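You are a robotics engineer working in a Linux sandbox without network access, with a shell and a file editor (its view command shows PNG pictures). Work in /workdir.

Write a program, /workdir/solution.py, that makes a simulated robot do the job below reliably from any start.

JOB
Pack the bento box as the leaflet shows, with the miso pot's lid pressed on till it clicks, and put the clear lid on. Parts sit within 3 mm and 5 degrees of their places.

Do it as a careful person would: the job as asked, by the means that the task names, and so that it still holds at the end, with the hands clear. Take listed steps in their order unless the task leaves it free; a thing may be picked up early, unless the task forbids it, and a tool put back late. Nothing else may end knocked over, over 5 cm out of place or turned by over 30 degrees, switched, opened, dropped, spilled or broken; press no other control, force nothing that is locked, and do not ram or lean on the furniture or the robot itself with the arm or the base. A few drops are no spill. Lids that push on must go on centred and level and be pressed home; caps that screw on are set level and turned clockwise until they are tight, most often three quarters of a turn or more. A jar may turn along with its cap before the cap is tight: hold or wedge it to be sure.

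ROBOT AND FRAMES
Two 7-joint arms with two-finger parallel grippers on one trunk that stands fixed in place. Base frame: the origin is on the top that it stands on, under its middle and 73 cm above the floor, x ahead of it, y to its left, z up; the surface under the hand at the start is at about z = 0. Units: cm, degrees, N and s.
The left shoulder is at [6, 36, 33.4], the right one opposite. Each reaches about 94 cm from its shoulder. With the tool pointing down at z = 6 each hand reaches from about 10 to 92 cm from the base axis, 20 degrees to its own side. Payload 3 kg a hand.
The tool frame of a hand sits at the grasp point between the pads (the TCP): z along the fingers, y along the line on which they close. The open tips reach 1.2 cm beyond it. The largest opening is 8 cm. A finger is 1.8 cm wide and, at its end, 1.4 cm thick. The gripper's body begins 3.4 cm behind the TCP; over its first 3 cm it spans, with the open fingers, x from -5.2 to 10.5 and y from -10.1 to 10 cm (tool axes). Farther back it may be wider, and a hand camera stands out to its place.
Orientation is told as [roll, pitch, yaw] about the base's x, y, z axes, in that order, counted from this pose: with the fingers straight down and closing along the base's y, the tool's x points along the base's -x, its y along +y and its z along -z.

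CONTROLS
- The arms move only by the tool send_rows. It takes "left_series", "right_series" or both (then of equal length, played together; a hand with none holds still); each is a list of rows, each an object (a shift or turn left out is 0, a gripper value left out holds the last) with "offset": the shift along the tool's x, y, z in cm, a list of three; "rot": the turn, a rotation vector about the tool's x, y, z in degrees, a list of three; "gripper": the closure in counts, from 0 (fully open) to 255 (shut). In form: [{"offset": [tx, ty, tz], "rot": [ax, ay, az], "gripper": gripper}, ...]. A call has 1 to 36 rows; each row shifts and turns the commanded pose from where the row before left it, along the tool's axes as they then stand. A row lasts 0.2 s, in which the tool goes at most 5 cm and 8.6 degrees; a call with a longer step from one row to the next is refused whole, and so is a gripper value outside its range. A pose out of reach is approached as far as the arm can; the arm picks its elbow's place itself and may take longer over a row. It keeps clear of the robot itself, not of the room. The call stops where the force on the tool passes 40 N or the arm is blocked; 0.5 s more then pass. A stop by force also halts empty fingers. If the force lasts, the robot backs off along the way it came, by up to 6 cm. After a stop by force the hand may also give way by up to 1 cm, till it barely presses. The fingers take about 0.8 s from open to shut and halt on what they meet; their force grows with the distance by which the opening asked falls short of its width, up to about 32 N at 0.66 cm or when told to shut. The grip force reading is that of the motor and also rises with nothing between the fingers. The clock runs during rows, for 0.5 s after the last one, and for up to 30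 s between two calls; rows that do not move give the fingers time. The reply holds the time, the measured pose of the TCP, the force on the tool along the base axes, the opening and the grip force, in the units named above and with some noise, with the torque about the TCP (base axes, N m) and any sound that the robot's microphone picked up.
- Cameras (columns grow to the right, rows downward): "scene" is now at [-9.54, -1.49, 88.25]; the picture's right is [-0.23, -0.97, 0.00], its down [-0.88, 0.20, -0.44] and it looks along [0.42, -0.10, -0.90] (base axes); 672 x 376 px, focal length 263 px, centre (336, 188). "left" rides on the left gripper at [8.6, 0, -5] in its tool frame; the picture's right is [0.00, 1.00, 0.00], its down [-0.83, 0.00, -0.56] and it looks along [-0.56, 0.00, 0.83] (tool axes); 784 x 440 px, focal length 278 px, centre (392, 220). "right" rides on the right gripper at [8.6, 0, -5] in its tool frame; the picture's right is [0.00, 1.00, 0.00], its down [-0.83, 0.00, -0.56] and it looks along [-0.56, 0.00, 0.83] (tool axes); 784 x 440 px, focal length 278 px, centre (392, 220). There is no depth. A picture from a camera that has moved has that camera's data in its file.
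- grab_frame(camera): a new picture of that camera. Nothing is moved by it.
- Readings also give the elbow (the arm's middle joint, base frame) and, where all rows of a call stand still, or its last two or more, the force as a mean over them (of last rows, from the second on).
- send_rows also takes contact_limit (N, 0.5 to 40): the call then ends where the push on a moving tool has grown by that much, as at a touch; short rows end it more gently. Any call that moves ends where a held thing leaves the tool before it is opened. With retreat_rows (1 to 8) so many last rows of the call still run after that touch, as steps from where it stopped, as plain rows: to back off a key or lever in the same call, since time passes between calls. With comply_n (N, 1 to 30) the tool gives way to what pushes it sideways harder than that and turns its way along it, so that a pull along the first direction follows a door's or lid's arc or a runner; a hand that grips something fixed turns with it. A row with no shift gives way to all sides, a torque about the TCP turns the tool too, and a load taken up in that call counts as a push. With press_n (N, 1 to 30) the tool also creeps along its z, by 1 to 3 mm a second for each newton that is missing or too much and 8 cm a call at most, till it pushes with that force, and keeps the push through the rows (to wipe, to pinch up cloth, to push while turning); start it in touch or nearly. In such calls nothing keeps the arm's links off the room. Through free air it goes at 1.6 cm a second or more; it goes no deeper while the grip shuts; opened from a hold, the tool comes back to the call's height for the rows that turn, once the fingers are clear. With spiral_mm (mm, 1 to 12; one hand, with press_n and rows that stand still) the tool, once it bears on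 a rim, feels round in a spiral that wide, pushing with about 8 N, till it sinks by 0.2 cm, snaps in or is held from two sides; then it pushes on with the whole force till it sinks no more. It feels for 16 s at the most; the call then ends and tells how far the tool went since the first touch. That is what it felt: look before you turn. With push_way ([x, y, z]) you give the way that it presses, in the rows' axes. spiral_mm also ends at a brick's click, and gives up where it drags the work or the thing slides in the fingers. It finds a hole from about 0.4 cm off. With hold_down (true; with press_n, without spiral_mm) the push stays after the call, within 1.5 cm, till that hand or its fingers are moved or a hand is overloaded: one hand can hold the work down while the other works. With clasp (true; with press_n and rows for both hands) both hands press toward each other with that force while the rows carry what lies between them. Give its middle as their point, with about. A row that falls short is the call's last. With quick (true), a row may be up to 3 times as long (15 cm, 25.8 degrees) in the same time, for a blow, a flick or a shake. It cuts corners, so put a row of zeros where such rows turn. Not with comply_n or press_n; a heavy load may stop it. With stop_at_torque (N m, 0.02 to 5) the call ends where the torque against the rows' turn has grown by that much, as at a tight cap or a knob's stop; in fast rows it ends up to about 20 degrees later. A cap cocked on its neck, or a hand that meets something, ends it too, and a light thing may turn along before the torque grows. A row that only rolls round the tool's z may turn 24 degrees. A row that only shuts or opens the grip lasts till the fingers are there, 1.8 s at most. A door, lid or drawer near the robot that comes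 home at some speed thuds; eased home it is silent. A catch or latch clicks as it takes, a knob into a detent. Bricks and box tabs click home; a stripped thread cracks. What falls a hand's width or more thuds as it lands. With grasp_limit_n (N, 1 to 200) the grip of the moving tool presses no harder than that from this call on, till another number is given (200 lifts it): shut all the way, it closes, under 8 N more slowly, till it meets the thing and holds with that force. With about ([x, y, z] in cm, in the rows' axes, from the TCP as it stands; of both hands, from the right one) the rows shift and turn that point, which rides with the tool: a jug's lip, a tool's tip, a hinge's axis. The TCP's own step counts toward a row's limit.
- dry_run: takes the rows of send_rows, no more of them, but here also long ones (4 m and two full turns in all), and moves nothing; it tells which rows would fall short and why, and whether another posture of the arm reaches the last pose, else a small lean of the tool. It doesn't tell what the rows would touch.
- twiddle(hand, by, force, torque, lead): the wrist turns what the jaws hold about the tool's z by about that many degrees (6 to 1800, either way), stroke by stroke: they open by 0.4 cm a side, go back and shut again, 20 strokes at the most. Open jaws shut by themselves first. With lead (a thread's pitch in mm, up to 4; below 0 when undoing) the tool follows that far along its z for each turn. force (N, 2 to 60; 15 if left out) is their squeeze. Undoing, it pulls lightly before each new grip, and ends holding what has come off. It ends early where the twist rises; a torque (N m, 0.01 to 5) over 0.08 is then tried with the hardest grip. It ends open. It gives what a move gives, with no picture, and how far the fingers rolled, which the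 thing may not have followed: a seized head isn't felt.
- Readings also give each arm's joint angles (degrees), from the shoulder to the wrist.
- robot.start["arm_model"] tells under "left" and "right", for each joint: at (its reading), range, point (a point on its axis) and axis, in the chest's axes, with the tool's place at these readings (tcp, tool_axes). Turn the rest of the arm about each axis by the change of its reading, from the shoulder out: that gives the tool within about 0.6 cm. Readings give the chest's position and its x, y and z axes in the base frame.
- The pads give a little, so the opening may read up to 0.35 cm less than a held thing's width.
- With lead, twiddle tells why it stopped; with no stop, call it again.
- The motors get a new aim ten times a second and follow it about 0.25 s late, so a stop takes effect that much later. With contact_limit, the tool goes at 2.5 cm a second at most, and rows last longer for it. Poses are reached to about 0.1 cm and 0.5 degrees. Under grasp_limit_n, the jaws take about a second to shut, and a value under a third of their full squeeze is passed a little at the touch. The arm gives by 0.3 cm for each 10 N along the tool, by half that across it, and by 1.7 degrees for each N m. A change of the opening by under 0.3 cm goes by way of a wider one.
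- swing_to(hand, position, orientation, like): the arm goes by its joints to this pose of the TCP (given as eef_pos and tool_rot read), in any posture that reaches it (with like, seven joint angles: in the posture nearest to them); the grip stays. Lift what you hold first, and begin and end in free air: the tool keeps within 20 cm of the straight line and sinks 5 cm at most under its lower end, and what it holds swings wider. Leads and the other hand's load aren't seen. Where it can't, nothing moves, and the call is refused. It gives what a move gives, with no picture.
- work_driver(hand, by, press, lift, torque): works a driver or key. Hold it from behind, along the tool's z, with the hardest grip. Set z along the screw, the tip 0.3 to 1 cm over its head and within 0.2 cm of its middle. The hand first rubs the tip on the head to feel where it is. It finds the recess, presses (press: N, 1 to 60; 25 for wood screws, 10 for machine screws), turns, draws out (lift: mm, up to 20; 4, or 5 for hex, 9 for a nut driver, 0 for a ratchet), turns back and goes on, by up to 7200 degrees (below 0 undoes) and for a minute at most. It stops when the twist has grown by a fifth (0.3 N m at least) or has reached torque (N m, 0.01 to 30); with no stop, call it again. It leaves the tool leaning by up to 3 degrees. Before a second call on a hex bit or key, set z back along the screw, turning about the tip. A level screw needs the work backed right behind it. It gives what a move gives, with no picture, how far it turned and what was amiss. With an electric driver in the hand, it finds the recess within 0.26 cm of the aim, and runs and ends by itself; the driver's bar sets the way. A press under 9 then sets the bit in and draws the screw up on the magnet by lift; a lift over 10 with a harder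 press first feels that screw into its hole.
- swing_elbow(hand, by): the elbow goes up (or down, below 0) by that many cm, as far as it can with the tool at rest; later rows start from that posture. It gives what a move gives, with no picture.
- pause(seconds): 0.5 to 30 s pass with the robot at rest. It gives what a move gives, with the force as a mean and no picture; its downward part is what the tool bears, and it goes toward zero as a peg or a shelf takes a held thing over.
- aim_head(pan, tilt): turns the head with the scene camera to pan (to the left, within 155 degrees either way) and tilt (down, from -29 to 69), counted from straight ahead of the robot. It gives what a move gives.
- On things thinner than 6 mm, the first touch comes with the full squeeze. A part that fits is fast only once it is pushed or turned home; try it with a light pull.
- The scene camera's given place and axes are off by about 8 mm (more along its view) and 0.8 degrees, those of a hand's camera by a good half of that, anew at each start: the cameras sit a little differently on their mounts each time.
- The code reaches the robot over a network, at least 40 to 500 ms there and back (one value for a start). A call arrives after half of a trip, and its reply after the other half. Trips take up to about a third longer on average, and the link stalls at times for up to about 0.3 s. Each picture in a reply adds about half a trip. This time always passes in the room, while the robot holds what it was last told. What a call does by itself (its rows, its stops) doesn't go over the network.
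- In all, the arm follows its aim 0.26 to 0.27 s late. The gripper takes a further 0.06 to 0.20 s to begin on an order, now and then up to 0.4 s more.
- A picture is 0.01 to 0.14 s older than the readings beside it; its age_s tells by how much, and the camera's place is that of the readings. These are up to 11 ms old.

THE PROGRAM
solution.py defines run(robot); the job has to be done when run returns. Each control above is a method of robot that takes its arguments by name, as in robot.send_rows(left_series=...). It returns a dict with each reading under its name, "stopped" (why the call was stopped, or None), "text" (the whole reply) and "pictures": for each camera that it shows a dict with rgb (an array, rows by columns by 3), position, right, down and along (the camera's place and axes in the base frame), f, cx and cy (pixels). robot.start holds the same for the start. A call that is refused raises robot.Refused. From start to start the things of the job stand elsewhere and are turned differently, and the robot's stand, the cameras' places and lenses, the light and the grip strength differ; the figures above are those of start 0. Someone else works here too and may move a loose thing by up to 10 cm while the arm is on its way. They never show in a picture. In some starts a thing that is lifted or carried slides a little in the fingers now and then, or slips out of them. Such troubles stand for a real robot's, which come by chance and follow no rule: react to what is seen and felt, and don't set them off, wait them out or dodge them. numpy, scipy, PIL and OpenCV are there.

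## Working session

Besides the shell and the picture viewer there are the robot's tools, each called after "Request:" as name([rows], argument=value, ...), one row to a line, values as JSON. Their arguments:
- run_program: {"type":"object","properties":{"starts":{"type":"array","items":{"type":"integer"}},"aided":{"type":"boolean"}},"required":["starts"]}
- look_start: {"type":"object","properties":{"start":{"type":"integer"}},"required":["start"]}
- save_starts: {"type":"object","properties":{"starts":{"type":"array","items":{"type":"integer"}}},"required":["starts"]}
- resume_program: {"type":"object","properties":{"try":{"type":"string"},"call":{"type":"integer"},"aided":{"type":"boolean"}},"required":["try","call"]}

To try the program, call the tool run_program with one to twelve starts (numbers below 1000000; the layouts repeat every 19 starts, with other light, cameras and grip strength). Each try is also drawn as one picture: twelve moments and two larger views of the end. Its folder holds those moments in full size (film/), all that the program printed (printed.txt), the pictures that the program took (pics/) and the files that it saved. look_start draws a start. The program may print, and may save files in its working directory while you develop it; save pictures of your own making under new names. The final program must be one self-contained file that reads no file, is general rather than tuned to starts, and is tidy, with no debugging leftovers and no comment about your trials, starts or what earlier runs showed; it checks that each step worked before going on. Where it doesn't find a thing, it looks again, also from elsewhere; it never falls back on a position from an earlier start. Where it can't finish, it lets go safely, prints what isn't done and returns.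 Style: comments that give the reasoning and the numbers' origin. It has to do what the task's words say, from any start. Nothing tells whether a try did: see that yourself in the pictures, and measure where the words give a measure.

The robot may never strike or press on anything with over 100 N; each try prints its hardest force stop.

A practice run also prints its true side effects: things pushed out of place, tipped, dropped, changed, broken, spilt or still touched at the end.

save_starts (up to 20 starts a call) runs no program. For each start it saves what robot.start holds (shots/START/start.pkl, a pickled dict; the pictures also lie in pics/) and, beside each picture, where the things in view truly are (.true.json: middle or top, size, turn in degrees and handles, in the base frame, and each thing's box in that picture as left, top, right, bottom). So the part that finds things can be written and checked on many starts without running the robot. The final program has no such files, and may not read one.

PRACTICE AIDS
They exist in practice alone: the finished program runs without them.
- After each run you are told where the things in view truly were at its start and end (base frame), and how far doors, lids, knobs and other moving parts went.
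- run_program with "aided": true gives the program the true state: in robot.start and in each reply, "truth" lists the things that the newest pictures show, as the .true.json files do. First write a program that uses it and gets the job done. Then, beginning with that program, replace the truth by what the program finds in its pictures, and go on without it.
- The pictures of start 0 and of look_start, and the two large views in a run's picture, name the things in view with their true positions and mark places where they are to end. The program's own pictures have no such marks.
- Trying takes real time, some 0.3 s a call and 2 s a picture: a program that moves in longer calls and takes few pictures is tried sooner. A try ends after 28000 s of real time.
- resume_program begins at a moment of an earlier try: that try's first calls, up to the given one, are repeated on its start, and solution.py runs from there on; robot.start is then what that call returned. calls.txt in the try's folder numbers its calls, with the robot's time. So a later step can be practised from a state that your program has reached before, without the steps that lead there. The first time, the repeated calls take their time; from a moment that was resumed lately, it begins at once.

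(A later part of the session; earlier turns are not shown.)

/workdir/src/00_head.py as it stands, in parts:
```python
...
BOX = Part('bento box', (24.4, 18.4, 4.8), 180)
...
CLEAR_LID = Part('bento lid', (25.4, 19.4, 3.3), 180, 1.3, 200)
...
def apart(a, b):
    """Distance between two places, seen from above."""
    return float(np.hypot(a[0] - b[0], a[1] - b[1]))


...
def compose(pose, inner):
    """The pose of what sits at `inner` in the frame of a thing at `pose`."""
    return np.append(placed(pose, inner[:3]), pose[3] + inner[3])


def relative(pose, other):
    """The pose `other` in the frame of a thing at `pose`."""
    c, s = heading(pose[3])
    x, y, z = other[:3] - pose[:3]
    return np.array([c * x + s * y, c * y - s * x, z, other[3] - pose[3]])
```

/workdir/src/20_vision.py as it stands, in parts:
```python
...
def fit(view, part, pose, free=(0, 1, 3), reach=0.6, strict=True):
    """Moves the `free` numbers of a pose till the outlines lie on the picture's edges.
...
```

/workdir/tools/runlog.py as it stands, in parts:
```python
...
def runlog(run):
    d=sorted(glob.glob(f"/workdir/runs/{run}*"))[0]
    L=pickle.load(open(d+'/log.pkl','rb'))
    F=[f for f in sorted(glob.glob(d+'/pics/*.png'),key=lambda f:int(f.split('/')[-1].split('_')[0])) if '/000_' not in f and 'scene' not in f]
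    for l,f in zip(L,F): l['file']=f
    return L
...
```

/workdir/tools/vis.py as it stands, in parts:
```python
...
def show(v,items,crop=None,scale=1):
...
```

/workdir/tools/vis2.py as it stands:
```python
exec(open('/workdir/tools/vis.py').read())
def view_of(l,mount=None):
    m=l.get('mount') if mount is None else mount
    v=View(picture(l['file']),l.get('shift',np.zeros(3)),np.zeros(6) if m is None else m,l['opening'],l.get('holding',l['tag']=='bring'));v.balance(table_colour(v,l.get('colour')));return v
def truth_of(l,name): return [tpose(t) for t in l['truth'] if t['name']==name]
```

```bash
cd /workdir; for s in 0 7 17; do echo == $s; grep -E "BRING|CAP|TILT|cover|pressed|touched|<[0-9]+>|RESULT|TROUBLE|LOST|MISSED|BLOCKED|PUT BACK|   no" runs/023_start$s/notes.txt | cut -c1-200; done
```

```text
== 0
BRING miso pot [ 41.46 -25.31   0.   -90.  ] left [ 41.46 -25.31   2.2    0.     0.     0.  ] 4.20 put [ 26.51 -18.59   2.7  -88.84   0.     0.  ] True 44.50
RESULT miso pot [ 0.04 -0.01] 0.04 0.0 true [ 0.11 -0.    0.    0.  ] tilt 0 top 3.1
BRING pot lid [ 46.05 -15.66   0.   -90.  ] left [ 46.05 -15.66   1.5   -0.     0.     0.  ] 4.50 put [ 26.48 -18.62   4.   -88.81   0.     0.  ] True 32.00
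   CAP look pot moved [0. 0.] 0.00 err [-0.02  0.08  0.    0.  ] lid [-0.1  -0.02] 1.00
   CAP 0 0 0 at [0.1  0.05 0.08] then 0.08 clicks 0 2.96
   CAP look pot moved [0. 0.] 0.00 err [-0.02  0.08  0.    0.  ] lid [-0.12 -0.02] 1.00
   CAP 0.12 0 0 at [ 0.17 -0.01  0.08] then 0.08 clicks 0 2.96
   CAP look pot moved [ 0.11 -0.02] 0.00 err [-0.04  0.07  0.    0.  ] lid [-0.07 -0.01] 0.74
   CAP -0.12 0 0 at [-0.11 -0.05  0.42] then 0.42 clicks 0 2.96
   CAP look pot moved [0. 0.] 0.00 err [-0.04 -0.03  0.    0.  ] lid [-0.13 -0.04] 1.00
   CAP 0 0.12 0 at [0.02 0.17 0.11] then 0.11 clicks 0 2.96
   CAP look pot moved [0. 0.] 0.00 err [-0.14  0.07  0.    0.  ] lid [-0.06 -0.03] 1.00
   CAP 0 -0.12 0 at [-0.01 -0.13  0.57] then 0.57 clicks 0 2.96
   CAP look pot moved [0. 0.] 0.00 err [-0.14  0.07  0.    0.  ] lid [-0.12 -0.  ] 1.00
   CAP 0.24 0 0 at [0.27 0.01 0.54] then 0.54 clicks 0 2.96
   CAP look pot moved [0.04 0.12] 1.00 err [-0.02  0.03  0.    0.  ] lid [-0.54 -0.04] 0.58
   CAP -0.24 0 0 at [-0.2  -0.01  0.87] then 0.87 clicks 0 2.94
   CAP look pot moved [0. 0.] 0.00 err [-0.02  0.03  0.    0.  ] lid [-0.59  0.09] 0.39
   CAP 0 0.24 0 at [0.01 0.21 0.89] then 0.89 clicks 0 2.94
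   CAP look pot moved [0. 0.] 0.00 err [-0.02  0.03  0.    0.  ] lid [-0.51 -0.01] 0.54
   CAP 0 -0.24 0 at [-0.04 -0.2   0.97] then 0.97 clicks 0 2.94
   CAP look pot moved [0. 0.] 0.00 err [-0.02 -0.07  0.    0.  ] lid [-0.55 -0.03] 0.47
   <140> heard: snap | stopped in row 8 (left hand): the force on the tool changed by as much as was asked; the commanded pose now li
   CAP 0 0.30 12 at [-0.05  0.33  0.88] then 0.42 clicks 1 2.94
RESULT pot lid [0.15 0.39] 0.42 0.0 true
RESULT pot lid [-0.05  0.03] 0.06 0.0 true
BRING bento lid [ 23.91 -36.92   0.   -93.01] left [  23.91  -36.92    3.2  -183.01    0.      0.  ] 8.00 put [  30.74   -8.91    7.   -178.82    0.      0.  ] True 34.00
TILT gripped [ 23.9 -36.9   0.  -93. ] 0 box [ 30.8  -8.9   0.  -89. ] at [  23.84  -36.87    3.16 -183.1    -0.1     0.3 ] 5.97
TILT lifted [ 24.3 -36.9   4.8 -93. ] 26 box [ 30.8  -8.9   0.  -89. ] at [  23.82  -36.85   12.02 -183.2     0.1     0.2 ] 5.97
TILT arrived [ 31.1  -8.9   4.7 -89. ] 26 box [  36.5    6.     0.  -126. ] at [  30.65   -8.93   11.96 -178.9     0.1    -0.2 ] 5.97
   BLOCKED [-0.14  0.05  4.86  0.42  0.    0.2 ]
   PUT BACK
BRING bento lid [ 23.84 -36.9    0.   -93.13] left [  23.84  -36.9     3.2  -183.13    0.      0.  ] 8.00 put [  36.6     6.05    7.   -216.37    0.      0.  ] True 1.20
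BRING bento lid [ 25.82 -36.85   0.   -91.44] left [  25.82  -36.85    3.2  -181.44    0.      0.  ] 8.00 put [  36.6     6.05    7.   -216.37    0.      0.  ] True 15.50
TILT gripped [ 25.9 -36.8   0.  -91. ] 0 box [  36.6    6.     0.  -126. ] at [  25.83  -36.77    3.12 -181.5     0.3     0.  ] 5.96
TILT lifted [ 25.8 -36.7   8.9 -91. ] 0 box [  36.6    6.     0.  -126. ] at [  25.75  -36.75   12.02 -181.4     0.4     0.  ] 5.96
TILT arrived [  36.7    6.2    8.7 -126. ] 0 box [  36.6    6.     0.  -126. ] at [  36.75    6.17   11.94 -216.2     0.5     0.  ] 5.96
   cover (0.45, 4.3, 2.5, 3.2) True [-0.12 -0.06  0.03  0.22 -0.    0.1 ] [-0.5  0.4 -2.1]
   cover (-0.35, 4.3, 2.5, 3.2) True [-0.01 -0.01 -0.08  0.22  0.1   0.1 ] [ 1.  -0.3 -2.2]
   cover (-0.35, 4.3, 2.5) True [-0.01  0.06  0.09 -0.25 -0.3  -0.  ] [ 0.6 -0.3 -2.9]
   cover (-0.35, 4.3) True [ 0.09 -0.11  0.05 -0.03  0.1  -0.1 ] [-0.3  0.1 -2.9]
   cover (-0.28, 3.6999999999999997) False [-0.03 -0.14  0.57 -0.23 -0.    0.  ] [ 0.2 -0.4 -1.5]
   BLOCKED [-0.42 -0.2   0.47 -0.23  0.    0.  ]
   PUT BACK
BRING bento lid [ 25.85 -36.83   0.   -91.41] left [  25.85  -36.83    3.2  -181.41    0.      0.  ] 8.00 put [  36.18    5.94    7.   -216.23    0.      0.  ] True 26.10
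TILT gripped [ 25.9 -36.7   0.  -91. ] 0 box [  36.2    5.9    0.  -126. ] at [  25.75  -36.74    3.22 -181.3     0.     -0.1 ] 5.94
TILT lifted [ 25.9 -36.8   8.5 -91. ] 0 box [  36.2    5.9    0.  -126. ] at [  25.77  -36.84   11.81 -181.3     0.     -0.2 ] 5.94
TILT arrived [  36.3    5.9    8.8 -126. ] 0 box [  36.2    5.9    0.  -126. ] at [  36.26    5.96   12.06 -216.3     0.1     0.2 ] 5.94
   cover (0.45, 4.3, 2.5, 3.2) True [ 0.06  0.01 -0.01  0.   -0.    0.1 ] [ 1.1  0.1 -1.5]
   cover (-0.35, 4.3, 2.5, 3.2) True [ 0.03  0.    0.02  0.   -0.   -0.  ] [ 0.2  0.3 -1.2]
   cover (-0.35, 4.3, 2.5) True [ 0.09  0.01  0.04  0.03 -0.1   0.2 ] [-0.7  0.5 -1.8]
   cover (-0.35, 4.3) True [-0.07 -0.06 -0.03  0.03  0.1   0.  ] [-0.1  0.2 -2.7]
   cover (-0.28, 3.6999999999999997) True [-0.01  0.16  0.11 -0.07  0.1  -0.1 ] [0.  0.3 2.1]
   touched 7.11 1
   pressed 7.11 1
RESULT bento lid true [-0.08 -0.06  0.    0.23] tilt 0 top 7.1
== 7
BRING miso pot [ 42.43  -7.17   0.   -90.  ] left [42.43 -7.17  2.2  -0.    0.    0.  ] 4.20 put [ 23.83 -13.04   2.7  -94.31   0.     0.  ] True 49.90
RESULT miso pot [ 0.09 -0.05] 0.11 0.0 true [ 0.17 -0.07  0.    0.  ] tilt 0 top 3.1
BRING pot lid [ 45.81 -19.21   0.   -90.  ] left [ 45.81 -19.21   1.5    0.     0.     0.  ] 4.50 put [ 23.84 -13.11   4.   -94.34   0.     0.  ] True 2.60
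   CAP look pot moved [0. 0.] 0.00 err [0.04 0.09 0.   0.  ] lid [-0.15  0.05] 1.00
   CAP 0 0 0 at [0.07 0.04 0.14] then 0.14 clicks 0 2.99
   CAP look pot moved [0. 0.] 0.00 err [-0.06  0.09  0.    0.  ] lid [-0.16  0.05] 1.00
   CAP 0.12 0 0 at [0.13 0.01 0.16] then 0.16 clicks 0 2.99
   CAP look pot moved [0. 0.] 0.00 err [0.04 0.19 0.   0.  ] lid [-0.19  0.04] 1.00
   CAP -0.12 0 0 at [-0.09  0.03  0.6 ] then 0.60 clicks 0 2.99
   CAP look pot moved [0. 0.] 0.00 err [0.04 0.09 0.   0.  ] lid [-0.15  0.06] 0.90
   CAP 0 0.12 0 at [-0.    0.2   0.47] then 0.47 clicks 0 2.99
   CAP look pot moved [0. 0.] 0.00 err [-0.06  0.09  0.    0.  ] lid [-0.16  0.02] 1.00
   CAP 0 -0.12 0 at [ 0.02 -0.07  0.43] then 0.43 clicks 0 2.99
   CAP look pot moved [0. 0.] 0.00 err [-0.06  0.09  0.    0.  ] lid [-0.15  0.03] 1.00
   CAP 0.24 0 0 at [ 0.2  -0.02  0.54] then 0.54 clicks 0 2.99
   CAP look pot moved [0.07 0.06] 1.00 err [0.   0.02 0.   0.  ] lid [-0.15  0.05] 1.00
   CAP -0.24 0 0 at [-0.25  0.03  0.6 ] then 0.60 clicks 0 2.99
   CAP look pot moved [0. 0.] 0.00 err [0.   0.02 0.   0.  ] lid [-0.14  0.05] 0.90
   CAP 0 0.24 0 at [0.01 0.21 0.59] then 0.59 clicks 0 2.99
   CAP look pot moved [0. 0.] 0.00 err [0.   0.02 0.   0.  ] lid [-0.15  0.06] 1.00
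   CAP 0 -0.24 0 at [-0.02 -0.2   0.51] then 0.51 clicks 0 2.99
   CAP look pot moved [0. 0.] 0.00 err [0.1  0.02 0.   0.  ] lid [-0.14  0.06] 1.00
   CAP 0 0.30 12 at [-0.01  0.23  0.62] then 0.51 clicks 0 2.99
   CAP look pot moved [0. 0.] 0.00 err [-0.1   0.02  0.    0.  ] lid [-0.1   0.03] 1.00
   <150> heard: snap | stopped in row 9 (left hand): the force on the tool changed by as much as was asked; the commanded pose now li
   CAP 0.30 0 12 at [0.34 0.02 0.57] then -0.02 clicks 1 3.00
RESULT pot lid [0.35 0.02] 0.35 0.0 true
RESULT pot lid [ 0.07 -0.02] 0.08 0.0 true
BRING bento lid [ 23.04 -33.02   0.   -90.09] left [  23.04  -33.02    3.2  -180.09    0.      0.  ] 8.00 put [  29.08   -3.8     7.   -184.31    0.      0.  ] True 34.90
TILT gripped [ 23.1 -33.    0.  -90. ] 0 box [ 29.1  -3.8   0.  -94. ] at [  23.03  -33.06    3.16 -180.3    -0.2     0.3 ] 6.00
TILT lifted [ 23.7 -33.    3.8 -90. ] 33 box [ 29.1  -3.8   0.  -94. ] at [  23.07  -32.94   11.95 -179.9    -0.2     0.2 ] 5.99
TILT arrived [ 29.8  -3.8   3.8 -94. ] 33 box [  29.6   20.7    0.  -103. ] at [  29.22   -3.77   11.94 -184.3    -0.3     0.1 ] 5.99
   BLOCKED [ 0.55  0.58  2.64 -0.09 -2.9   2.1 ]
   PUT BACK
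BRING bento lid [ 23.01 -33.01   0.   -90.18] right [ 23.53 -33.01   2.92  -0.18  40.     0.  ] 8.00 put [ 30.36  21.81   6.72 -14.98  40.     0.  ] True 7.50
BRING bento lid [ 24.66 -33.03   0.   -90.13] right [ 25.09 -33.03   3.01  -0.13  33.     0.  ] 8.00 put [ 30.29  21.83   6.81 -14.98  33.     0.  ] True 11.60
TILT gripped [ 24.6 -33.1   0.  -90. ] 0 box [  29.8   21.9    0.  -105. ] at [ 25.11 -33.07   3.04  -0.3   32.9    0.2 ] 5.98
TILT lifted [ 24.9 -33.    6.  -90. ] 18 box [  29.8   21.9    0.  -105. ] at [ 25.08 -33.02  11.91  -0.3   32.8    0.3 ] 6.00
   PUT BACK
BRING bento lid [ 24.62 -33.03   0.   -90.12] right [ 25.05 -33.04   3.01  -0.12  33.     0.  ] 8.00 put [ 30.22  21.84   6.81 -14.86  33.     0.  ] True 28.60
TROUBLE not found: rice roll, rice roll, meatball, cherry tomato, bento lid
== 17
BRING miso pot [ 43.74 -19.76   0.   -90.  ] left [ 43.74 -19.76   2.2    0.     0.     0.  ] 4.20 put [ 25.81 -23.62   2.7  -91.89   0.     0.  ] True 43.70
   <66> stopped in row 20 (left hand): the held thing left the tool
   LOST [ 19.43 -23.15   8.36 -91.6    0.3    0.1 ] 1.04
BRING miso pot [ 23.12 -19.38   0.5  -90.  ] left [ 23.12 -19.38   2.7  -90.     0.     0.  ] 4.20 put [ 19.51 -23.01   2.7  -91.92   0.     0.  ] True 1.80
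RESULT miso pot [-0.02  0.02] 0.03 0.0 true [-0.05  0.01  0.    0.  ] tilt 0 top 3.1
BRING pot lid [ 44.86 -31.52   0.   -90.  ] left [ 44.86 -31.52   1.5    0.     0.     0.  ] 4.50 put [ 19.54 -23.     4.   -91.85   0.     0.  ] True 1.10
   CAP look pot moved [0. 0.] 0.00 err [-0.06  0.    0.    0.  ] lid [-0.11 -0.03] 1.00
   CAP 0 0 0 at [-0.03 -0.09  0.41] then 0.41 clicks 0 2.96
   CAP look pot moved [0. 0.] 0.00 err [0.04 0.   0.   0.  ] lid [-0.11 -0.06] 1.00
   CAP 0.12 0 0 at [ 0.19 -0.05  0.59] then 0.59 clicks 0 2.96
   CAP look pot moved [0. 0.] 0.00 err [0.04 0.   0.   0.  ] lid [-0.11 -0.06] 1.00
   CAP -0.12 0 0 at [-0.11  0.06  0.43] then 0.43 clicks 0 2.96
   CAP look pot moved [0. 0.] 0.00 err [0.04 0.   0.   0.  ] lid [-0.08 -0.07] 1.00
   CAP 0 0.12 0 at [0.03 0.17 0.52] then 0.52 clicks 0 2.96
   CAP look pot moved [0. 0.] 0.00 err [-0.06  0.    0.    0.  ] lid [-0.05 -0.07] 1.00
   CAP 0 -0.12 0 at [ 0.01 -0.11  0.45] then 0.45 clicks 0 2.96
   CAP look pot moved [0. 0.] 0.00 err [0.04 0.   0.   0.  ] lid [-0.12 -0.09] 1.00
   CAP 0.24 0 0 at [0.2  0.03 0.46] then 0.46 clicks 0 2.96
   CAP look pot moved [0. 0.] 0.00 err [0.04 0.1  0.   0.  ] lid [-0.13 -0.06] 1.00
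   CAP -0.24 0 0 at [-0.16 -0.01  0.62] then 0.62 clicks 0 2.96
   CAP look pot moved [0. 0.] 0.00 err [0.04 0.2  0.   0.  ] lid [-0.1  -0.05] 0.90
   CAP 0 0.24 0 at [0.03 0.23 0.61] then 0.61 clicks 0 2.96
   CAP look pot moved [0. 0.] 0.00 err [0.04 0.2  0.   0.  ] lid [-0.15 -0.06] 1.00
   CAP 0 -0.24 0 at [-0.04 -0.23  0.63] then 0.63 clicks 0 2.96
   CAP look pot moved [0. 0.] 0.00 err [0.04 0.2  0.   0.  ] lid [-0.1  -0.03] 1.00
   CAP 0 0.30 12 at [0.06 0.29 0.6 ] then 0.51 clicks 0 3.03
   CAP look pot moved [0. 0.] 0.00 err [0.04 0.2  0.   0.  ] lid [-0.11 -0.04] 1.00
   <193> heard: snap | stopped in row 9 (left hand): the force on the tool changed by as much as was asked; the commanded pose now li
   CAP 0.30 0 12 at [ 0.39 -0.09  0.57] then 0.01 clicks 1 3.02
RESULT pot lid [ 0.26 -0.11] 0.28 0.0 true
RESULT pot lid [0.01 0.01] 0.01 0.0 true
BRING bento lid [ 30.19 -44.94   0.   -89.98] right [ 30.4  -44.94   3.16   0.02  15.     0.  ] 8.00 put [ 24.52 -13.62   6.96  -1.92  15.     0.  ] True 9.50
TILT gripped [ 30.2 -44.9   0.  -90. ] 0 box [ 24.4 -13.6   0.  -92. ] at [ 30.36 -44.88   3.13   0.3   15.     0.3 ] 6.01
TILT lifted [ 30.1 -44.8   9.  -90. ] 0 box [ 24.4 -13.6   0.  -92. ] at [ 30.27 -44.8   12.14   0.4   15.     0.3 ] 5.97
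TILT arrived [ 24.5 -14.    8.7 -92. ] 1 box [ 24.4 -13.6   0.  -92. ] at [ 24.63 -13.99  12.07  -2.    14.7   -0.4 ] 5.97
   cover (0.45, 4.3, 2.5, 3.2) True [ 0.04  0.13  0.    0.07 -0.28 -0.27] [-0.1  0.1 -2.1]
   cover (-0.35, 4.3, 2.5, 3.2) True [ 0.02 -0.06  0.01 -0.23 -0.08  0.03] [ 0.2 -0.2 -1.3]
   cover (-0.35, 4.3, 2.5) True [-0.05  0.08  0.01  0.19  0.31  0.29] [-0.3  0.2 -1.6]
   cover (-0.35, 4.3) True [ 0.04 -0.07  0.09  0.12 -0.3  -0.3 ] [-0.1  0.2 -1.9]
   cover (-0.28, 3.6999999999999997) False [ 0.05  0.04  0.08 -0.28  0.    0.3 ] [0.6 1.1 0. ]
   <241> stopped in row 6 (right hand): the force on the tool passed its limit at 40 N (the readings are from after the
   touched 7.14 0
   pressed 7.14 0
RESULT bento lid true [-0.1  -0.    0.   -0.08] tilt 0 top 7.1
```

```bash
cd /workdir; for s in 3 13 9; do echo == $s; grep -E "BRING|CAP [-0-9]|TILT|cover|pressed|touched|<[0-9]+>|RESULT|TROUBLE|LOST|MISSED|BLOCKED|PUT BACK|   no" runs/023_start$s/notes.txt | cut -c1-170; done; grep -E "^(23[89]|24[0-3]) " runs/023_start17/trace.txt | cut -c1-520; grep -E "^(6[3-7]) " runs/023_start17/trace.txt | cut -c1-320
```

```text
== 3
BRING miso pot [ 47.78  -8.23   0.   -90.  ] right [47.78 -8.23  2.2   0.    0.    0.  ] 4.20 put [ 26.89 -13.22   2.7   93.98   0.     0.  ] True 26.70
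RESULT miso pot [-0.02  0.11] 0.11 0.0 true [0.02 0.13 0.   0.  ] tilt 0 top 3.1
BRING pot lid [ 45.85 -18.54   0.   -90.  ] right [ 45.85 -18.54   1.5  -15.     0.     0.  ] 4.50 put [ 26.97 -13.13   4.    93.93   0.     0.  ] True 1.00
   CAP 0 0 0 at [-0.19 -0.07  0.39] then 0.39 clicks 0 2.98
   CAP 0.12 0 0 at [0.12 0.03 0.53] then 0.53 clicks 0 2.98
   CAP -0.12 0 0 at [-0.18 -0.03  0.09] then 0.09 clicks 0 2.98
   CAP 0 0.12 0 at [0.03 0.07 0.48] then 0.48 clicks 0 2.98
   CAP 0 -0.12 0 at [-0.01 -0.2   0.53] then 0.53 clicks 0 2.98
   CAP 0.24 0 0 at [ 0.17 -0.03  0.54] then 0.54 clicks 0 2.98
   CAP -0.24 0 0 at [-0.09 -0.    0.36] then 0.36 clicks 0 2.98
   CAP 0 0.24 0 at [0.08 0.19 0.62] then 0.62 clicks 0 2.98
   CAP 0 -0.24 0 at [-0.01 -0.2   0.73] then 0.73 clicks 0 2.98
   <130> heard: snap | stopped in row 6 (right hand): the force on the tool changed by as much as was asked; the commanded pose now l
   CAP 0 0.30 12 at [0.05 0.29 0.63] then 0.13 clicks 1 2.98
RESULT pot lid [ 0.07 -0.28] 0.29 0.0 true
RESULT pot lid [ 0.01 -0.03] 0.03 0.0 true
BRING bento lid [ 26.85 -31.79   0.   -90.41] right [ 27.19 -31.79   3.09  -0.41  25.     0.  ] 8.00 put [31.04 -3.27  6.89  3.91 25.    0.  ] True -0.20
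TILT gripped [ 26.8 -31.9   0.  -90. ] 0 box [ 30.7  -3.3   0.  -86. ] at [ 27.06 -31.87   3.19  -0.3   24.7   -0.2 ] 6.00
TILT lifted [ 26.7 -31.8   8.9 -90. ] 0 box [ 30.7  -3.3   0.  -86. ] at [ 27.04 -31.83  12.13  -0.3   24.6   -0.2 ] 5.99
TILT arrived [ 30.7  -3.2   8.8 -86. ] 0 box [ 30.7  -3.3   0.  -86. ] at [31.07 -3.18 12.06  4.2  24.6   0.1 ] 5.99
   cover (0.45, 4.3, 2.5, 3.2) True [-0.03  0.16  0.05  0.25  0.03  0.13] [ 0.1  0.1 -2.8]
   cover (-0.35, 4.3, 2.5, 3.2) True [ 0.05 -0.03 -0.01  0.05  0.03 -0.47] [ 0.3  1.7 -2. ]
   cover (-0.35, 4.3, 2.5) True [-0.11 -0.03  0.01 -0.26 -0.07  0.15] [ 1.6  0.4 -2.5]
   cover (-0.35, 4.3) True [-0.02  0.04 -0.11  0.19  0.1  -0.  ] [ 0.5  0.4 -0.8]
   cover (-0.28, 3.6999999999999997) False [ 0.11 -0.    0.15  0.09  0.1  -0.  ] [-0.6  0.1 -2.7]
   touched 7.14 1
   pressed 7.13 1
RESULT bento lid true [-0.09  0.11  0.    0.09] tilt 0 top 7.1
== 13
BRING miso pot [ 41.99  -7.66   0.   -90.  ] left [41.99 -7.66  2.2   0.    0.    0.  ] 4.20 put [ 22.53 -14.13   2.7  -82.38   0.     0.  ] True 68.70
RESULT miso pot [-0.05 -0.06] 0.08 0.0 true [-0.12 -0.09  0.    0.  ] tilt 0 top 3.1
BRING pot lid [ 48.87 -13.83   0.   -90.  ] left [ 48.87 -13.83   1.5  -30.     0.     0.  ] 4.50 put [ 22.4  -14.05   4.   -82.4    0.     0.  ] True 1.00
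   CAP 0 0 0 at [ 0.05 -0.03  0.13] then 0.13 clicks 0 2.98
   CAP 0.12 0 0 at [0.17 0.02 0.47] then 0.47 clicks 0 2.98
   CAP -0.12 0 0 at [-0.09  0.02  0.39] then 0.39 clicks 0 2.98
   CAP 0 0.12 0 at [0.02 0.14 0.13] then 0.13 clicks 0 2.98
   CAP 0 -0.12 0 at [ 0.06 -0.1   0.5 ] then 0.50 clicks 0 2.98
   CAP 0.24 0 0 at [ 0.29 -0.01  0.53] then 0.53 clicks 0 2.98
   CAP -0.24 0 0 at [-0.19  0.01  0.47] then 0.47 clicks 0 2.98
   CAP 0 0.24 0 at [-0.02  0.25  0.58] then 0.58 clicks 0 2.98
   CAP 0 -0.24 0 at [-0.01 -0.24  0.56] then 0.56 clicks 0 2.98
   <139> heard: snap | stopped in row 10 (left hand): the force on the tool changed by as much as was asked; the commanded pose now l
   CAP 0 0.30 12 at [0.03 0.28 0.58] then -0.08 clicks 1 2.99
RESULT pot lid [-0.05  0.16] 0.16 0.0 true
BRING bento lid [  27.08  -35.46    0.   -119.94] left [  27.08  -35.46    3.2  -119.94    0.      0.  ] 3.20 put [ 25.67  -3.99   7.   -82.43   0.     0.  ] True 3.90
TILT gripped [  27.1  -35.5    0.  -120. ] 0 box [ 25.7  -4.    0.  -82. ] at [  27.07  -35.42    3.24 -120.     -0.3     0.  ] 1.39
TILT lifted [  27.5  -35.1    1.6 -116. ] 28 box [ 25.7  -4.    0.  -82. ] at [  27.04  -35.41   11.96 -119.5    -0.1     0.5 ] 1.54
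TILT arrived [ 25.7  -3.5   4.3 -82. ] 19 box [ 25.5  -2.2   0.  -81. ] at [ 25.65  -3.8   12.05 -82.6    0.2   -0.1 ] 1.39
   cover (0.45, 4.3, 2.5, 3.2) True [-0.11  0.   -0.03  0.15  0.1   0.1 ] [-1.6  1.3  0.4]
   cover (-0.35, 4.3, 2.5, 3.2) True [ 0.03  0.08 -0.04  0.35  0.4  -0.3 ] [ 0.   0.1 -1.8]
   cover (-0.35, 4.3, 2.5) True [ 0.02 -0.1   0.01 -0.17 -0.2  -0.4 ] [ 1.3 -0.2 -0.6]
   cover (-0.35, 4.3) False [ 0.03  0.04  0.28 -0.07 -0.7   0.4 ] [-0.2  0.1  0.6]
   cover (-0.28, 3.6999999999999997) False [-0.02 -0.03  0.88 -0.17 -0.8   0.4 ] [ 0.2 -0.2 -0.2]
   BLOCKED [-0.26 -0.34  0.78 -0.17 -0.8   0.4 ]
   PUT BACK
BRING bento lid [  27.07  -35.48    0.   -120.  ] left [  27.07  -35.48    3.2  -120.      0.      0.  ] 3.20 put [ 25.17  -2.36   7.   -82.48   0.     0.  ] True 7.10
TILT gripped [  27.6  -36.1    0.  -115. ] 0 box [ 25.2  -2.4   0.  -82. ] at [  27.58  -36.11    3.23 -115.1     0.1    -0.4 ] 1.41
TILT lifted [  27.5  -36.2    8.8 -115. ] 0 box [ 25.2  -2.4   0.  -82. ] at [  27.52  -36.2    12.08 -115.1     0.1    -0.4 ] 1.41
TILT arrived [ 25.2  -2.3   8.8 -82. ] 1 box [ 25.2  -2.4   0.  -82. ] at [ 25.22  -2.32  12.15 -82.4    0.3    0.2 ] 1.41
   cover (0.45, 4.3, 2.5, 3.2) True [ 0.02 -0.02 -0.06 -0.08  0.2  -0.3 ] [-0.6 -0.1 -1.8]
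   cover (-0.35, 4.3, 2.5, 3.2) True [ 0.05  0.03  0.08  0.02 -0.4   0.  ] [ 0.4  0.8 -3.4]
   cover (-0.35, 4.3, 2.5) True [-0.03 -0.05 -0.04 -0.02  0.2  -0.3 ] [ 0.2  0.1 -1.9]
   cover (-0.35, 4.3) True [ 0.06  0.02  0.03 -0.02  0.    0.2 ] [ 0.  -0.2 -1.5]
   cover (-0.28, 3.6999999999999997) True [-0.01 -0.06  0.13  0.08  0.    0.  ] [-0.3  0.9  1.8]
   touched 7.12 1
   pressed 7.12 1
RESULT bento lid true [0.   0.   0.   0.48] tilt 0 top 7.1
== 9
BRING miso pot [ 47.59  -7.74   0.   -90.  ] left [47.59 -7.74  2.2  -0.    0.    0.  ] 3.60 put [ 23.27 -11.83   2.7  -99.84   0.     0.  ] True 46.20
RESULT miso pot [ 0.04 -0.05] 0.07 0.0 true [ 0.03 -0.12  0.    0.  ] tilt 0 top 3.1
BRING pot lid [ 48.91 -17.23   0.   -90.  ] left [ 48.91 -17.23   1.5   -0.     0.     0.  ] 4.50 put [ 23.2  -11.9    4.   -99.86   0.     0.  ] True 38.70
   <69> stopped in row 8 (left hand): the held thing left the tool
   LOST [ 41.37 -15.56   7.48 -28.8   -0.7    0.1 ] 0.00
BRING pot lid [ 46.91 -16.92   0.   -90.  ] left [ 46.91 -16.92   1.5   -0.     0.     0.  ] 4.50 put [ 23.19 -11.95   4.   -99.87   0.     0.  ] True 34.40
   CAP 0 0 0 at [-0.08 -0.08  0.43] then 0.43 clicks 0 3.00
   CAP 0.12 0 0 at [ 0.12 -0.09  0.44] then 0.44 clicks 0 3.00
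   CAP -0.12 0 0 at [-0.05  0.02  0.63] then 0.63 clicks 0 3.00
   CAP 0 0.12 0 at [0.02 0.14 0.63] then 0.63 clicks 0 3.00
   CAP 0 -0.12 0 at [ 0.09 -0.11  0.47] then 0.47 clicks 0 3.00
   CAP 0.24 0 0 at [ 0.29 -0.06  0.53] then 0.53 clicks 0 3.00
   CAP -0.24 0 0 at [-0.19 -0.05  0.48] then 0.48 clicks 0 3.00
   CAP 0 0.24 0 at [0.08 0.23 0.62] then 0.62 clicks 0 3.00
   CAP 0 -0.24 0 at [ 0.03 -0.28  0.54] then 0.54 clicks 0 3.00
   CAP 0 0.30 12 at [0.06 0.39 0.61] then 0.59 clicks 0 3.00
   CAP 0.30 0 12 at [ 0.36 -0.06  0.6 ] then 0.37 clicks 0 2.99
   <182> heard: snap | stopped in row 6 (left hand): the force on the tool changed by as much as was asked; the commanded pose now li
   CAP 0 -0.18 12 at [ 0.09 -0.2   0.33] then 0.15 clicks 1 2.99
RESULT pot lid [ 0.2  -0.51] 0.55 0.0 true
RESULT pot lid [-0.01 -0.1 ] 0.10 0.0 true
BRING bento lid [ 24.18 -33.98   0.   -92.84] left [  24.18  -33.98    3.2  -182.84    0.      0.  ] 8.00 put [  29.2    -3.25    7.   -190.25    0.      0.  ] True 39.70
TILT gripped [ 24.2 -33.9   0.  -93. ] 0 box [  29.2   -3.3    0.  -100. ] at [  24.25  -33.94    3.08 -183.1    -0.3     0.  ] 5.98
TILT lifted [ 24.6 -34.1   4.9 -93. ] 24 box [  29.2   -3.3    0.  -100. ] at [  24.24  -34.09   11.76 -183.      0.      0.1 ] 5.97
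TILT arrived [  29.6   -3.4    4.8 -100. ] 23 box [  29.2   -3.3    0.  -100. ] at [  29.27   -3.32   11.6  -190.3    -0.3    -0.2 ] 5.97
   BLOCKED [ 0.05  0.02  4.69 -0.15 -0.3   0.  ]
   PUT BACK
BRING bento lid [ 24.23 -33.99   0.   -93.06] left [  24.23  -33.99    3.2  -183.06    0.      0.  ] 8.00 put [  29.17   -3.27    7.   -190.5     0.      0.  ] True 2.80
BRING bento lid [ 26.15 -33.68   0.   -90.61] left [  26.15  -33.68    3.2  -180.61    0.      0.  ] 8.00 put [  29.17   -3.27    7.   -190.5     0.      0.  ] True 2.50
TILT gripped [ 26.2 -33.7   0.  -90. ] 0 box [  29.2   -3.3    0.  -100. ] at [  26.1   -33.68    3.09 -180.6     0.      0.1 ] 5.94
TILT lifted [ 26.3 -33.7   8.7 -90. ] 0 box [  29.2   -3.3    0.  -100. ] at [  26.21  -33.73   11.83 -180.6     0.      0.1 ] 5.94
TILT arrived [  29.1   -3.3    8.7 -100. ] 0 box [  29.2   -3.3    0.  -100. ] at [  29.07   -3.24   11.88 -190.4    -0.1     0.1 ] 5.94
   cover (0.45, 4.3, 2.5, 3.2) True [ 0.    0.07  0.03 -0.03  0.2   0.4 ] [-0.2 -1.1 -1.6]
   cover (-0.35, 4.3, 2.5, 3.2) True [-0.06  0.08  0.08  0.07  0.3  -0.1 ] [ 0.2  0.1 -2.4]
   cover (-0.35, 4.3, 2.5) True [-0.08  0.04  0.07  0.1  -0.3  -0.1 ] [ 0.6  0.4 -2. ]
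   cover (-0.35, 4.3) True [ 0.15 -0.13 -0.07 -0.1   0.    0.  ] [-0.4  0.1 -2.3]
   cover (-0.28, 3.6999999999999997) True [-0.03  0.02  0.09 -0.2   0.    0.2 ] [ 0.2 -0.6 -0.5]
   touched 7.12 1
   pressed 7.12 1
RESULT bento lid true [-0.02  0.1   0.   -0.5 ] tilt 0 top 7.1
238 t364 send_ r cover/release/rise n2 at [ 24.1 -13.9   9.8  -2.2  15.    0.3] e [-0.09 -0.06 -0.15  0.    0.    0.  ] o7.99 F [ 0.4 -0.1  0.3] J [ 19  -8  32 169  32  31  23] 
239 t366 send_ r cover/press/shut n1 at [ 24.1 -13.9   9.8  -2.2  15.    0.3] e [-0.08 -0.07 -0.1   0.    0.    0.  ] o0.00 F [0.1 0.1 0.2] J [ 19  -8  32 169  32  32  23] 
240 t367 send_ r put_in/cover/press n3 at [ 24.2 -13.6   9.9  -2.    0.1  -0.1] e [-0.09  0.   -0.02  0.2   0.1  -0.1 ] o0.00 F [-0.3  0.4  0.4] J [  8 -13  55 174  38  18  28] 
241 t369 send_ r cover/press/feel_to n6 at [ 24.3 -13.6   8.3  -2.    0.2  -0.2] e [-0.12  0.06  0.62  0.4   0.3  -0.3 ] o0.00 F [0.9 0.  0.2] J [  1  -7  59 174  31  12  32] stopped in row 6 (right hand): the force on the tool passed its limit at 40 N (the readings are from after the stop)
242 t370 send_ r cover/press/feel_to n9 at [ 24.3 -13.5   8.3  -1.9   0.2  -0.2] e [-0.01  0.08  1.64  0.3   0.2  -0.2 ] o0.01 F [0.5 1.3 0.6] J [  1  -7  59 174  30  12  32] stopped in row 2 (right hand): the force on the tool changed by as much as was asked; the commanded pose now lies on the row's line, as far along as the tool got
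243 t371 send_ r cover/press/rise n2 at [ 24.3 -13.6  11.4  -2.    0.1  -0.2] e [-0.04 -0.03  0.03 -0.1  -0.1   0.  ] o0.00 F [ 0.8 -0.1 -0.6] J [ 11 -19  53 174  40  23  26] 
64 t119 send_ l look_down_on/look_from/travel n2 at [ 24.3  -8.8  27.9 -91.5   0.1   0.1] e [-0.16 -0.12 -0.08  0.09  0.2   0.1 ] o2.74 F [-1.2 -0.7  0.2] J [ 11 -13  56 135  13  53 -33] 
66 t124 send_ l bring/carry/travel n20 at [ 19.4 -23.2   8.4 -91.6   0.3   0.1] e [-0.11 -0.1  -0.04 -0.01  0.4   0.1 ] o1.04 F [0.2 0.  0. ] J [ 39  40  40 112 -38  42  10] stopped in row 20 (left hand): the held thing left the tool
```

```bash
cd /workdir; python3 - <<'E'
exec(open('/workdir/tools/vis2.py').read())
from PIL import Image
ims=[]
L=runlog('023_start0');ims+=[l for l in L if l['tag'] in('gripped','lifted')][:4]
L=runlog('023_start13');ims+=[l for l in L if l['tag'] in('gripped','lifted')][:2]
W=Image.new('RGB',(784*2,440*3))
for i,l in enumerate(ims): W.paste(Image.open(l['file']).convert('RGB').rotate(180),((i%2)*784,(i//2)*440))
W.save('/tmp/a.png')
E
```

```text
(no output)
```

View /tmp/a.png

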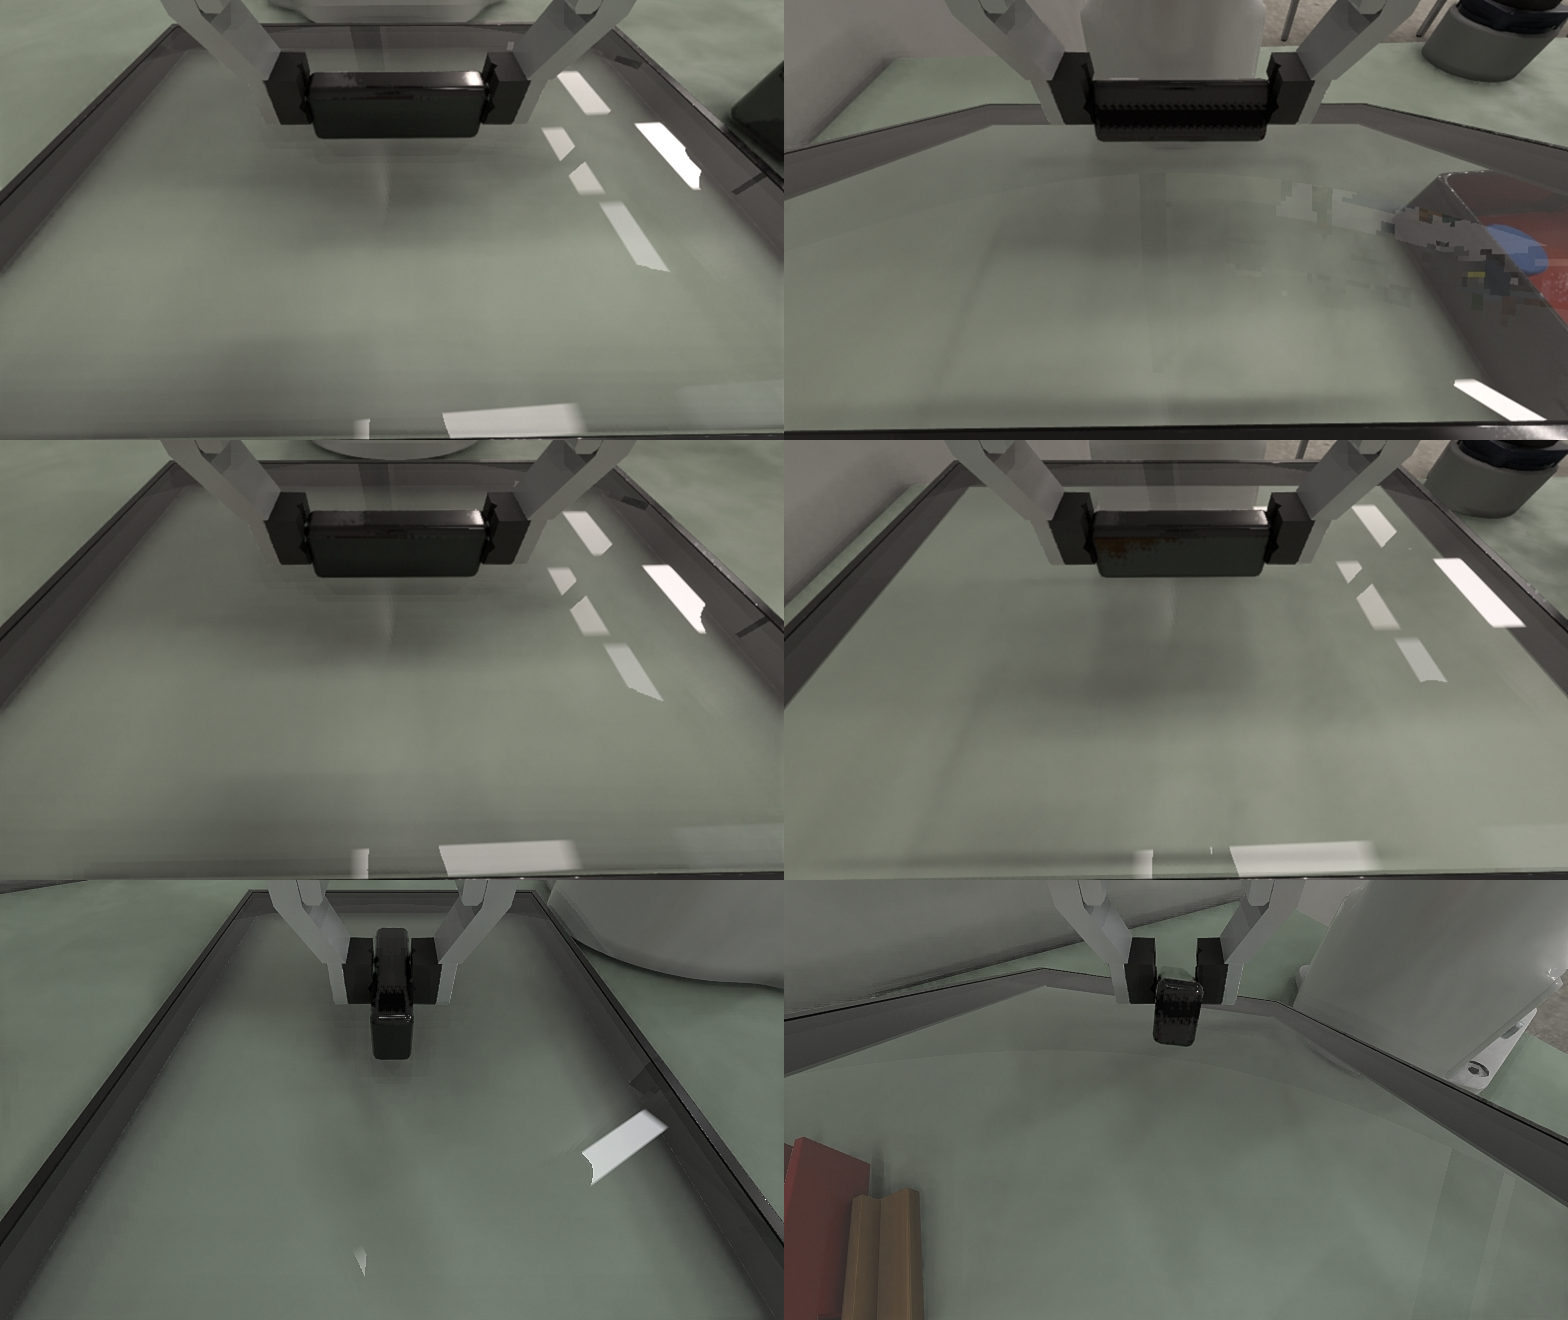

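```bash
cd /workdir; cat > /tmp/lv.py <<'E'
exec(open('/workdir/tools/vis2.py').read())
ims=[]
for s in (0,3,7,9,13,17):
    L=runlog('023_start%d'%s)
    for k,l in enumerate(L):
        if l['tag']=='gripped': held=relative(l['at'][:4],truth_of(l,'bento lid')[0])
        if l['tag'] in('gripped','lifted','arrived'):
            v=view_of(l);exp=compose(l['at'][:4],held);t=[t for t in l['truth'] if t['name']=='bento lid'][0]
            p,a=fit(v,CLEAR_LID,exp,(0,1,2,3),.5,False);p1,a1=fit(v,CLEAR_LID,exp,(2,),.5,False)
            print(s,l['tag'],'tilt',t['tilt'],relative(exp,p),'%.2f'%a,'| z only %.2f %.2f'%(p1[2]-exp[2],a1),'true z %.2f'%(t['foot_top_z'][0]-exp[2]))
            if l['tag']=='lifted' and s in(0,3,13): ims.append(show(v,[(CLEAR_LID,exp)]))
cv2.imwrite('/tmp/a.png',np.vstack([np.hstack(ims[i:i+2]) for i in(0,2,4)]))
E
python3 /tmp/lv.py
```

```text
0 gripped tilt 0 [ 0.1  -0.19 -0.01  0.07] 0.79 | z only 0.04 0.65 true z 0.00
0 lifted tilt 26 [-0.45  1.91  0.18 -0.51] 0.06 | z only 0.39 0.07 true z -4.06
0 arrived tilt 26 [-0.56 -0.56  0.49 -4.84] 0.07 | z only 0.33 0.02 true z -4.10
0 gripped tilt 0 [ 0.09 -0.31 -0.03 -0.5 ] 0.79 | z only 0.01 0.58 true z 0.00
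0 lifted tilt 0 [ 0.04 -0.33 -0.02 -0.38] 0.95 | z only -0.01 0.66 true z 0.00
0 arrived tilt 0 [-0.09 -0.    0.01 -0.29] 0.76 | z only -0.04 0.47 true z -0.12
0 gripped tilt 0 [ 0.19 -0.16 -0.02 -0.53] 0.82 | z only 0.08 0.52 true z 0.00
0 lifted tilt 0 [ 0.12 -0.28 -0.06 -0.27] 0.94 | z only 0.01 0.60 true z -0.09
0 arrived tilt 0 [ 0.13 -0.1   0.05 -0.66] 0.61 | z only -0.01 0.34 true z -0.04
3 gripped tilt 0 [-0.03 -0.06  0.05 -0.41] 0.99 | z only 0.09 0.59 true z 0.00
3 lifted tilt 0 [-0.05 -0.11  0.05 -0.31] 0.96 | z only 0.11 0.34 true z -0.04
3 arrived tilt 0 [-0.12 -0.1   0.03 -0.37] 0.95 | z only 0.16 0.48 true z -0.07
7 gripped tilt 0 [ 0.16 -0.19 -0.05 -0.25] 0.83 | z only 0.05 0.67 true z 0.00
7 lifted tilt 33 [ 0.18 -0.34 -0.05  4.85] 0.08 | z only -0.25 0.02 true z -4.99
7 arrived tilt 33 [ 0.27 12.21 -0.05 -8.84] 0.00 | z only 0.24 0.00 true z -4.98
7 gripped tilt 0 [-0.08 -0.02  0.07 -0.08] 0.83 | z only 0.12 0.58 true z 0.00
7 lifted tilt 18 [ -0.17   0.93   0.03 -15.58] 0.07 | z only 0.07 0.01 true z -2.87
9 gripped tilt 0 [ 0.2  -0.15 -0.05 -0.44] 0.93 | z only 0.04 0.58 true z 0.00
9 lifted tilt 24 [-0.22 -0.87  0.26 14.74] 0.04 | z only 0.05 0.04 true z -3.78
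9 arrived tilt 23 [ 0.38 -3.36 -0.05  3.46] 0.09 | z only -0.12 0.05 true z -3.72
9 gripped tilt 0 [ 0.12 -0.09 -0.05 -0.79] 0.83 | z only 0.00 0.54 true z 0.00
9 lifted tilt 0 [ 0.08 -0.28 -0.08 -0.8 ] 0.94 | z only -0.05 0.58 true z -0.04
9 arrived tilt 0 [ 0.07 -0.04 -0.06 -0.86] 0.80 | z only -0.05 0.66 true z -0.09
13 gripped tilt 0 [-0.06 -0.06  0.03  0.03] 0.68 | z only -0.01 0.43 true z 0.00
13 lifted tilt 28 [  1.42  -0.07   0.69 -14.3 ] 0.02 | z only 0.09 0.03 true z -7.12
13 arrived tilt 19 [ 0.65 -0.16 -0.08 -0.61] 0.02 | z only -0.24 0.02 true z -4.51
13 gripped tilt 0 [-0.   -0.02  0.05  0.02] 0.67 | z only 0.04 0.63 true z 0.00
13 lifted tilt 0 [-0.01 -0.03  0.   -0.05] 0.66 | z only -0.01 0.67 true z -0.05
13 arrived tilt 1 [-0.18  0.12  0.04 -0.  ] 0.91 | z only -0.05 0.50 true z -0.12
17 gripped tilt 0 [-0.03 -0.03  0.04  0.09] 0.92 | z only 0.06 0.84 true z 0.00
17 lifted tilt 0 [-0.03 -0.01  0.05  0.02] 0.91 | z only 0.06 0.93 true z -0.01
17 arrived tilt 1 [ 0.23 -0.02  0.01  0.08] 0.93 | z only 0.10 0.60 true z -0.24
```

```bash
cd /workdir; cat > /tmp/lv.py <<'E'
exec(open('/workdir/tools/vis2.py').read())
ims=[]
for s in (0,3,7,9,13,17):
    L=runlog('023_start%d'%s)
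    for k,l in enumerate(L):
        if l['tag'] in('arrived',):
            v=view_of(l);t=[t for t in l['truth'] if t['name']=='bento lid'][0];b=truth_of(l,'bento box')[0]
            p,a=fit(v,BOX,l['box'],reach=.5,strict=False)
            out=[]
            for d in ([1,0,0,0],[0,1.5,0,0],[-2,-2,0,0],[0,0,0,5]):
                q,c=fit(v,BOX,l['box']+d,reach=.5,strict=False);out.append((round(apart(q,l['box']+d),1),round(float(c),2)))
            print(s,'tilt',t['tilt'],'true-believed',b-l['box'],'seen-believed',p-l['box'],'%.2f'%a,out)
            if t['tilt']<3 and s in(0,3,13,17): ims.append(show(v,[(BOX,p)]))
cv2.imwrite('/tmp/a.png',np.vstack([np.hstack(ims[i:i+2]) for i in(1,3)]))
E
python3 /tmp/lv.py
```

```text
0 tilt 26 true-believed [  5.76  14.91   0.   -37.18] seen-believed [0. 0. 0. 0.] 0.00 [(0.0, 0.0), (0.0, 0.0), (0.0, 0.0), (0.2, 0.0)]
0 tilt 0 true-believed [ 0.   -0.05  0.    0.37] seen-believed [-0.05 -0.01  0.    0.27] 0.67 [(1.1, 0.65), (0.0, 0.0), (0.5, 0.36), (0.3, 0.4)]
0 tilt 0 true-believed [ 0.02 -0.04  0.    0.23] seen-believed [-0.02 -0.    0.    0.03] 0.65 [(1.0, 0.63), (0.3, 0.0), (0.2, 0.37), (0.2, 0.39)]
3 tilt 0 true-believed [-0.   -0.01  0.    0.09] seen-believed [-0.03 -0.07  0.    0.24] 0.36 [(0.1, 0.27), (1.4, 0.47), (0.0, 0.0), (0.1, 0.35)]
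7 tilt 33 true-believed [ 0.52 24.5   0.   -8.69] seen-believed [-0.28  0.39  0.    0.  ] 0.11 [(0.0, 0.0), (0.4, 0.12), (0.0, 0.0), (0.1, 0.04)]
9 tilt 23 true-believed [-0.   -0.05  0.    0.25] seen-believed [-0.26  0.03  0.   -0.15] 0.20 [(0.3, 0.0), (0.3, 0.17), (2.0, 0.04), (0.3, 0.21)]
9 tilt 0 true-believed [ 0.03 -0.03  0.    0.5 ] seen-believed [0.   0.03 0.   0.03] 0.51 [(1.0, 0.48), (0.0, 0.23), (1.7, 0.07), (0.2, 0.46)]
13 tilt 19 true-believed [-0.17  1.79  0.    1.43] seen-believed [ 0.32 -1.34  0.    1.35] 0.47 [(1.0, 0.06), (1.5, 0.55), (0.8, 0.07), (0.7, 0.45)]
13 tilt 1 true-believed [ 0.03 -0.04  0.    0.48] seen-believed [ 0.03 -0.11  0.    0.04] 0.70 [(1.0, 0.54), (1.6, 0.69), (0.0, 0.0), (0.1, 0.67)]
17 tilt 1 true-believed [ 0.09  0.01  0.   -0.08] seen-believed [ 0.29 -0.01  0.   -0.01] 0.52 [(0.7, 0.52), (0.3, 0.3), (0.1, 0.41), (0.3, 0.54)]
```

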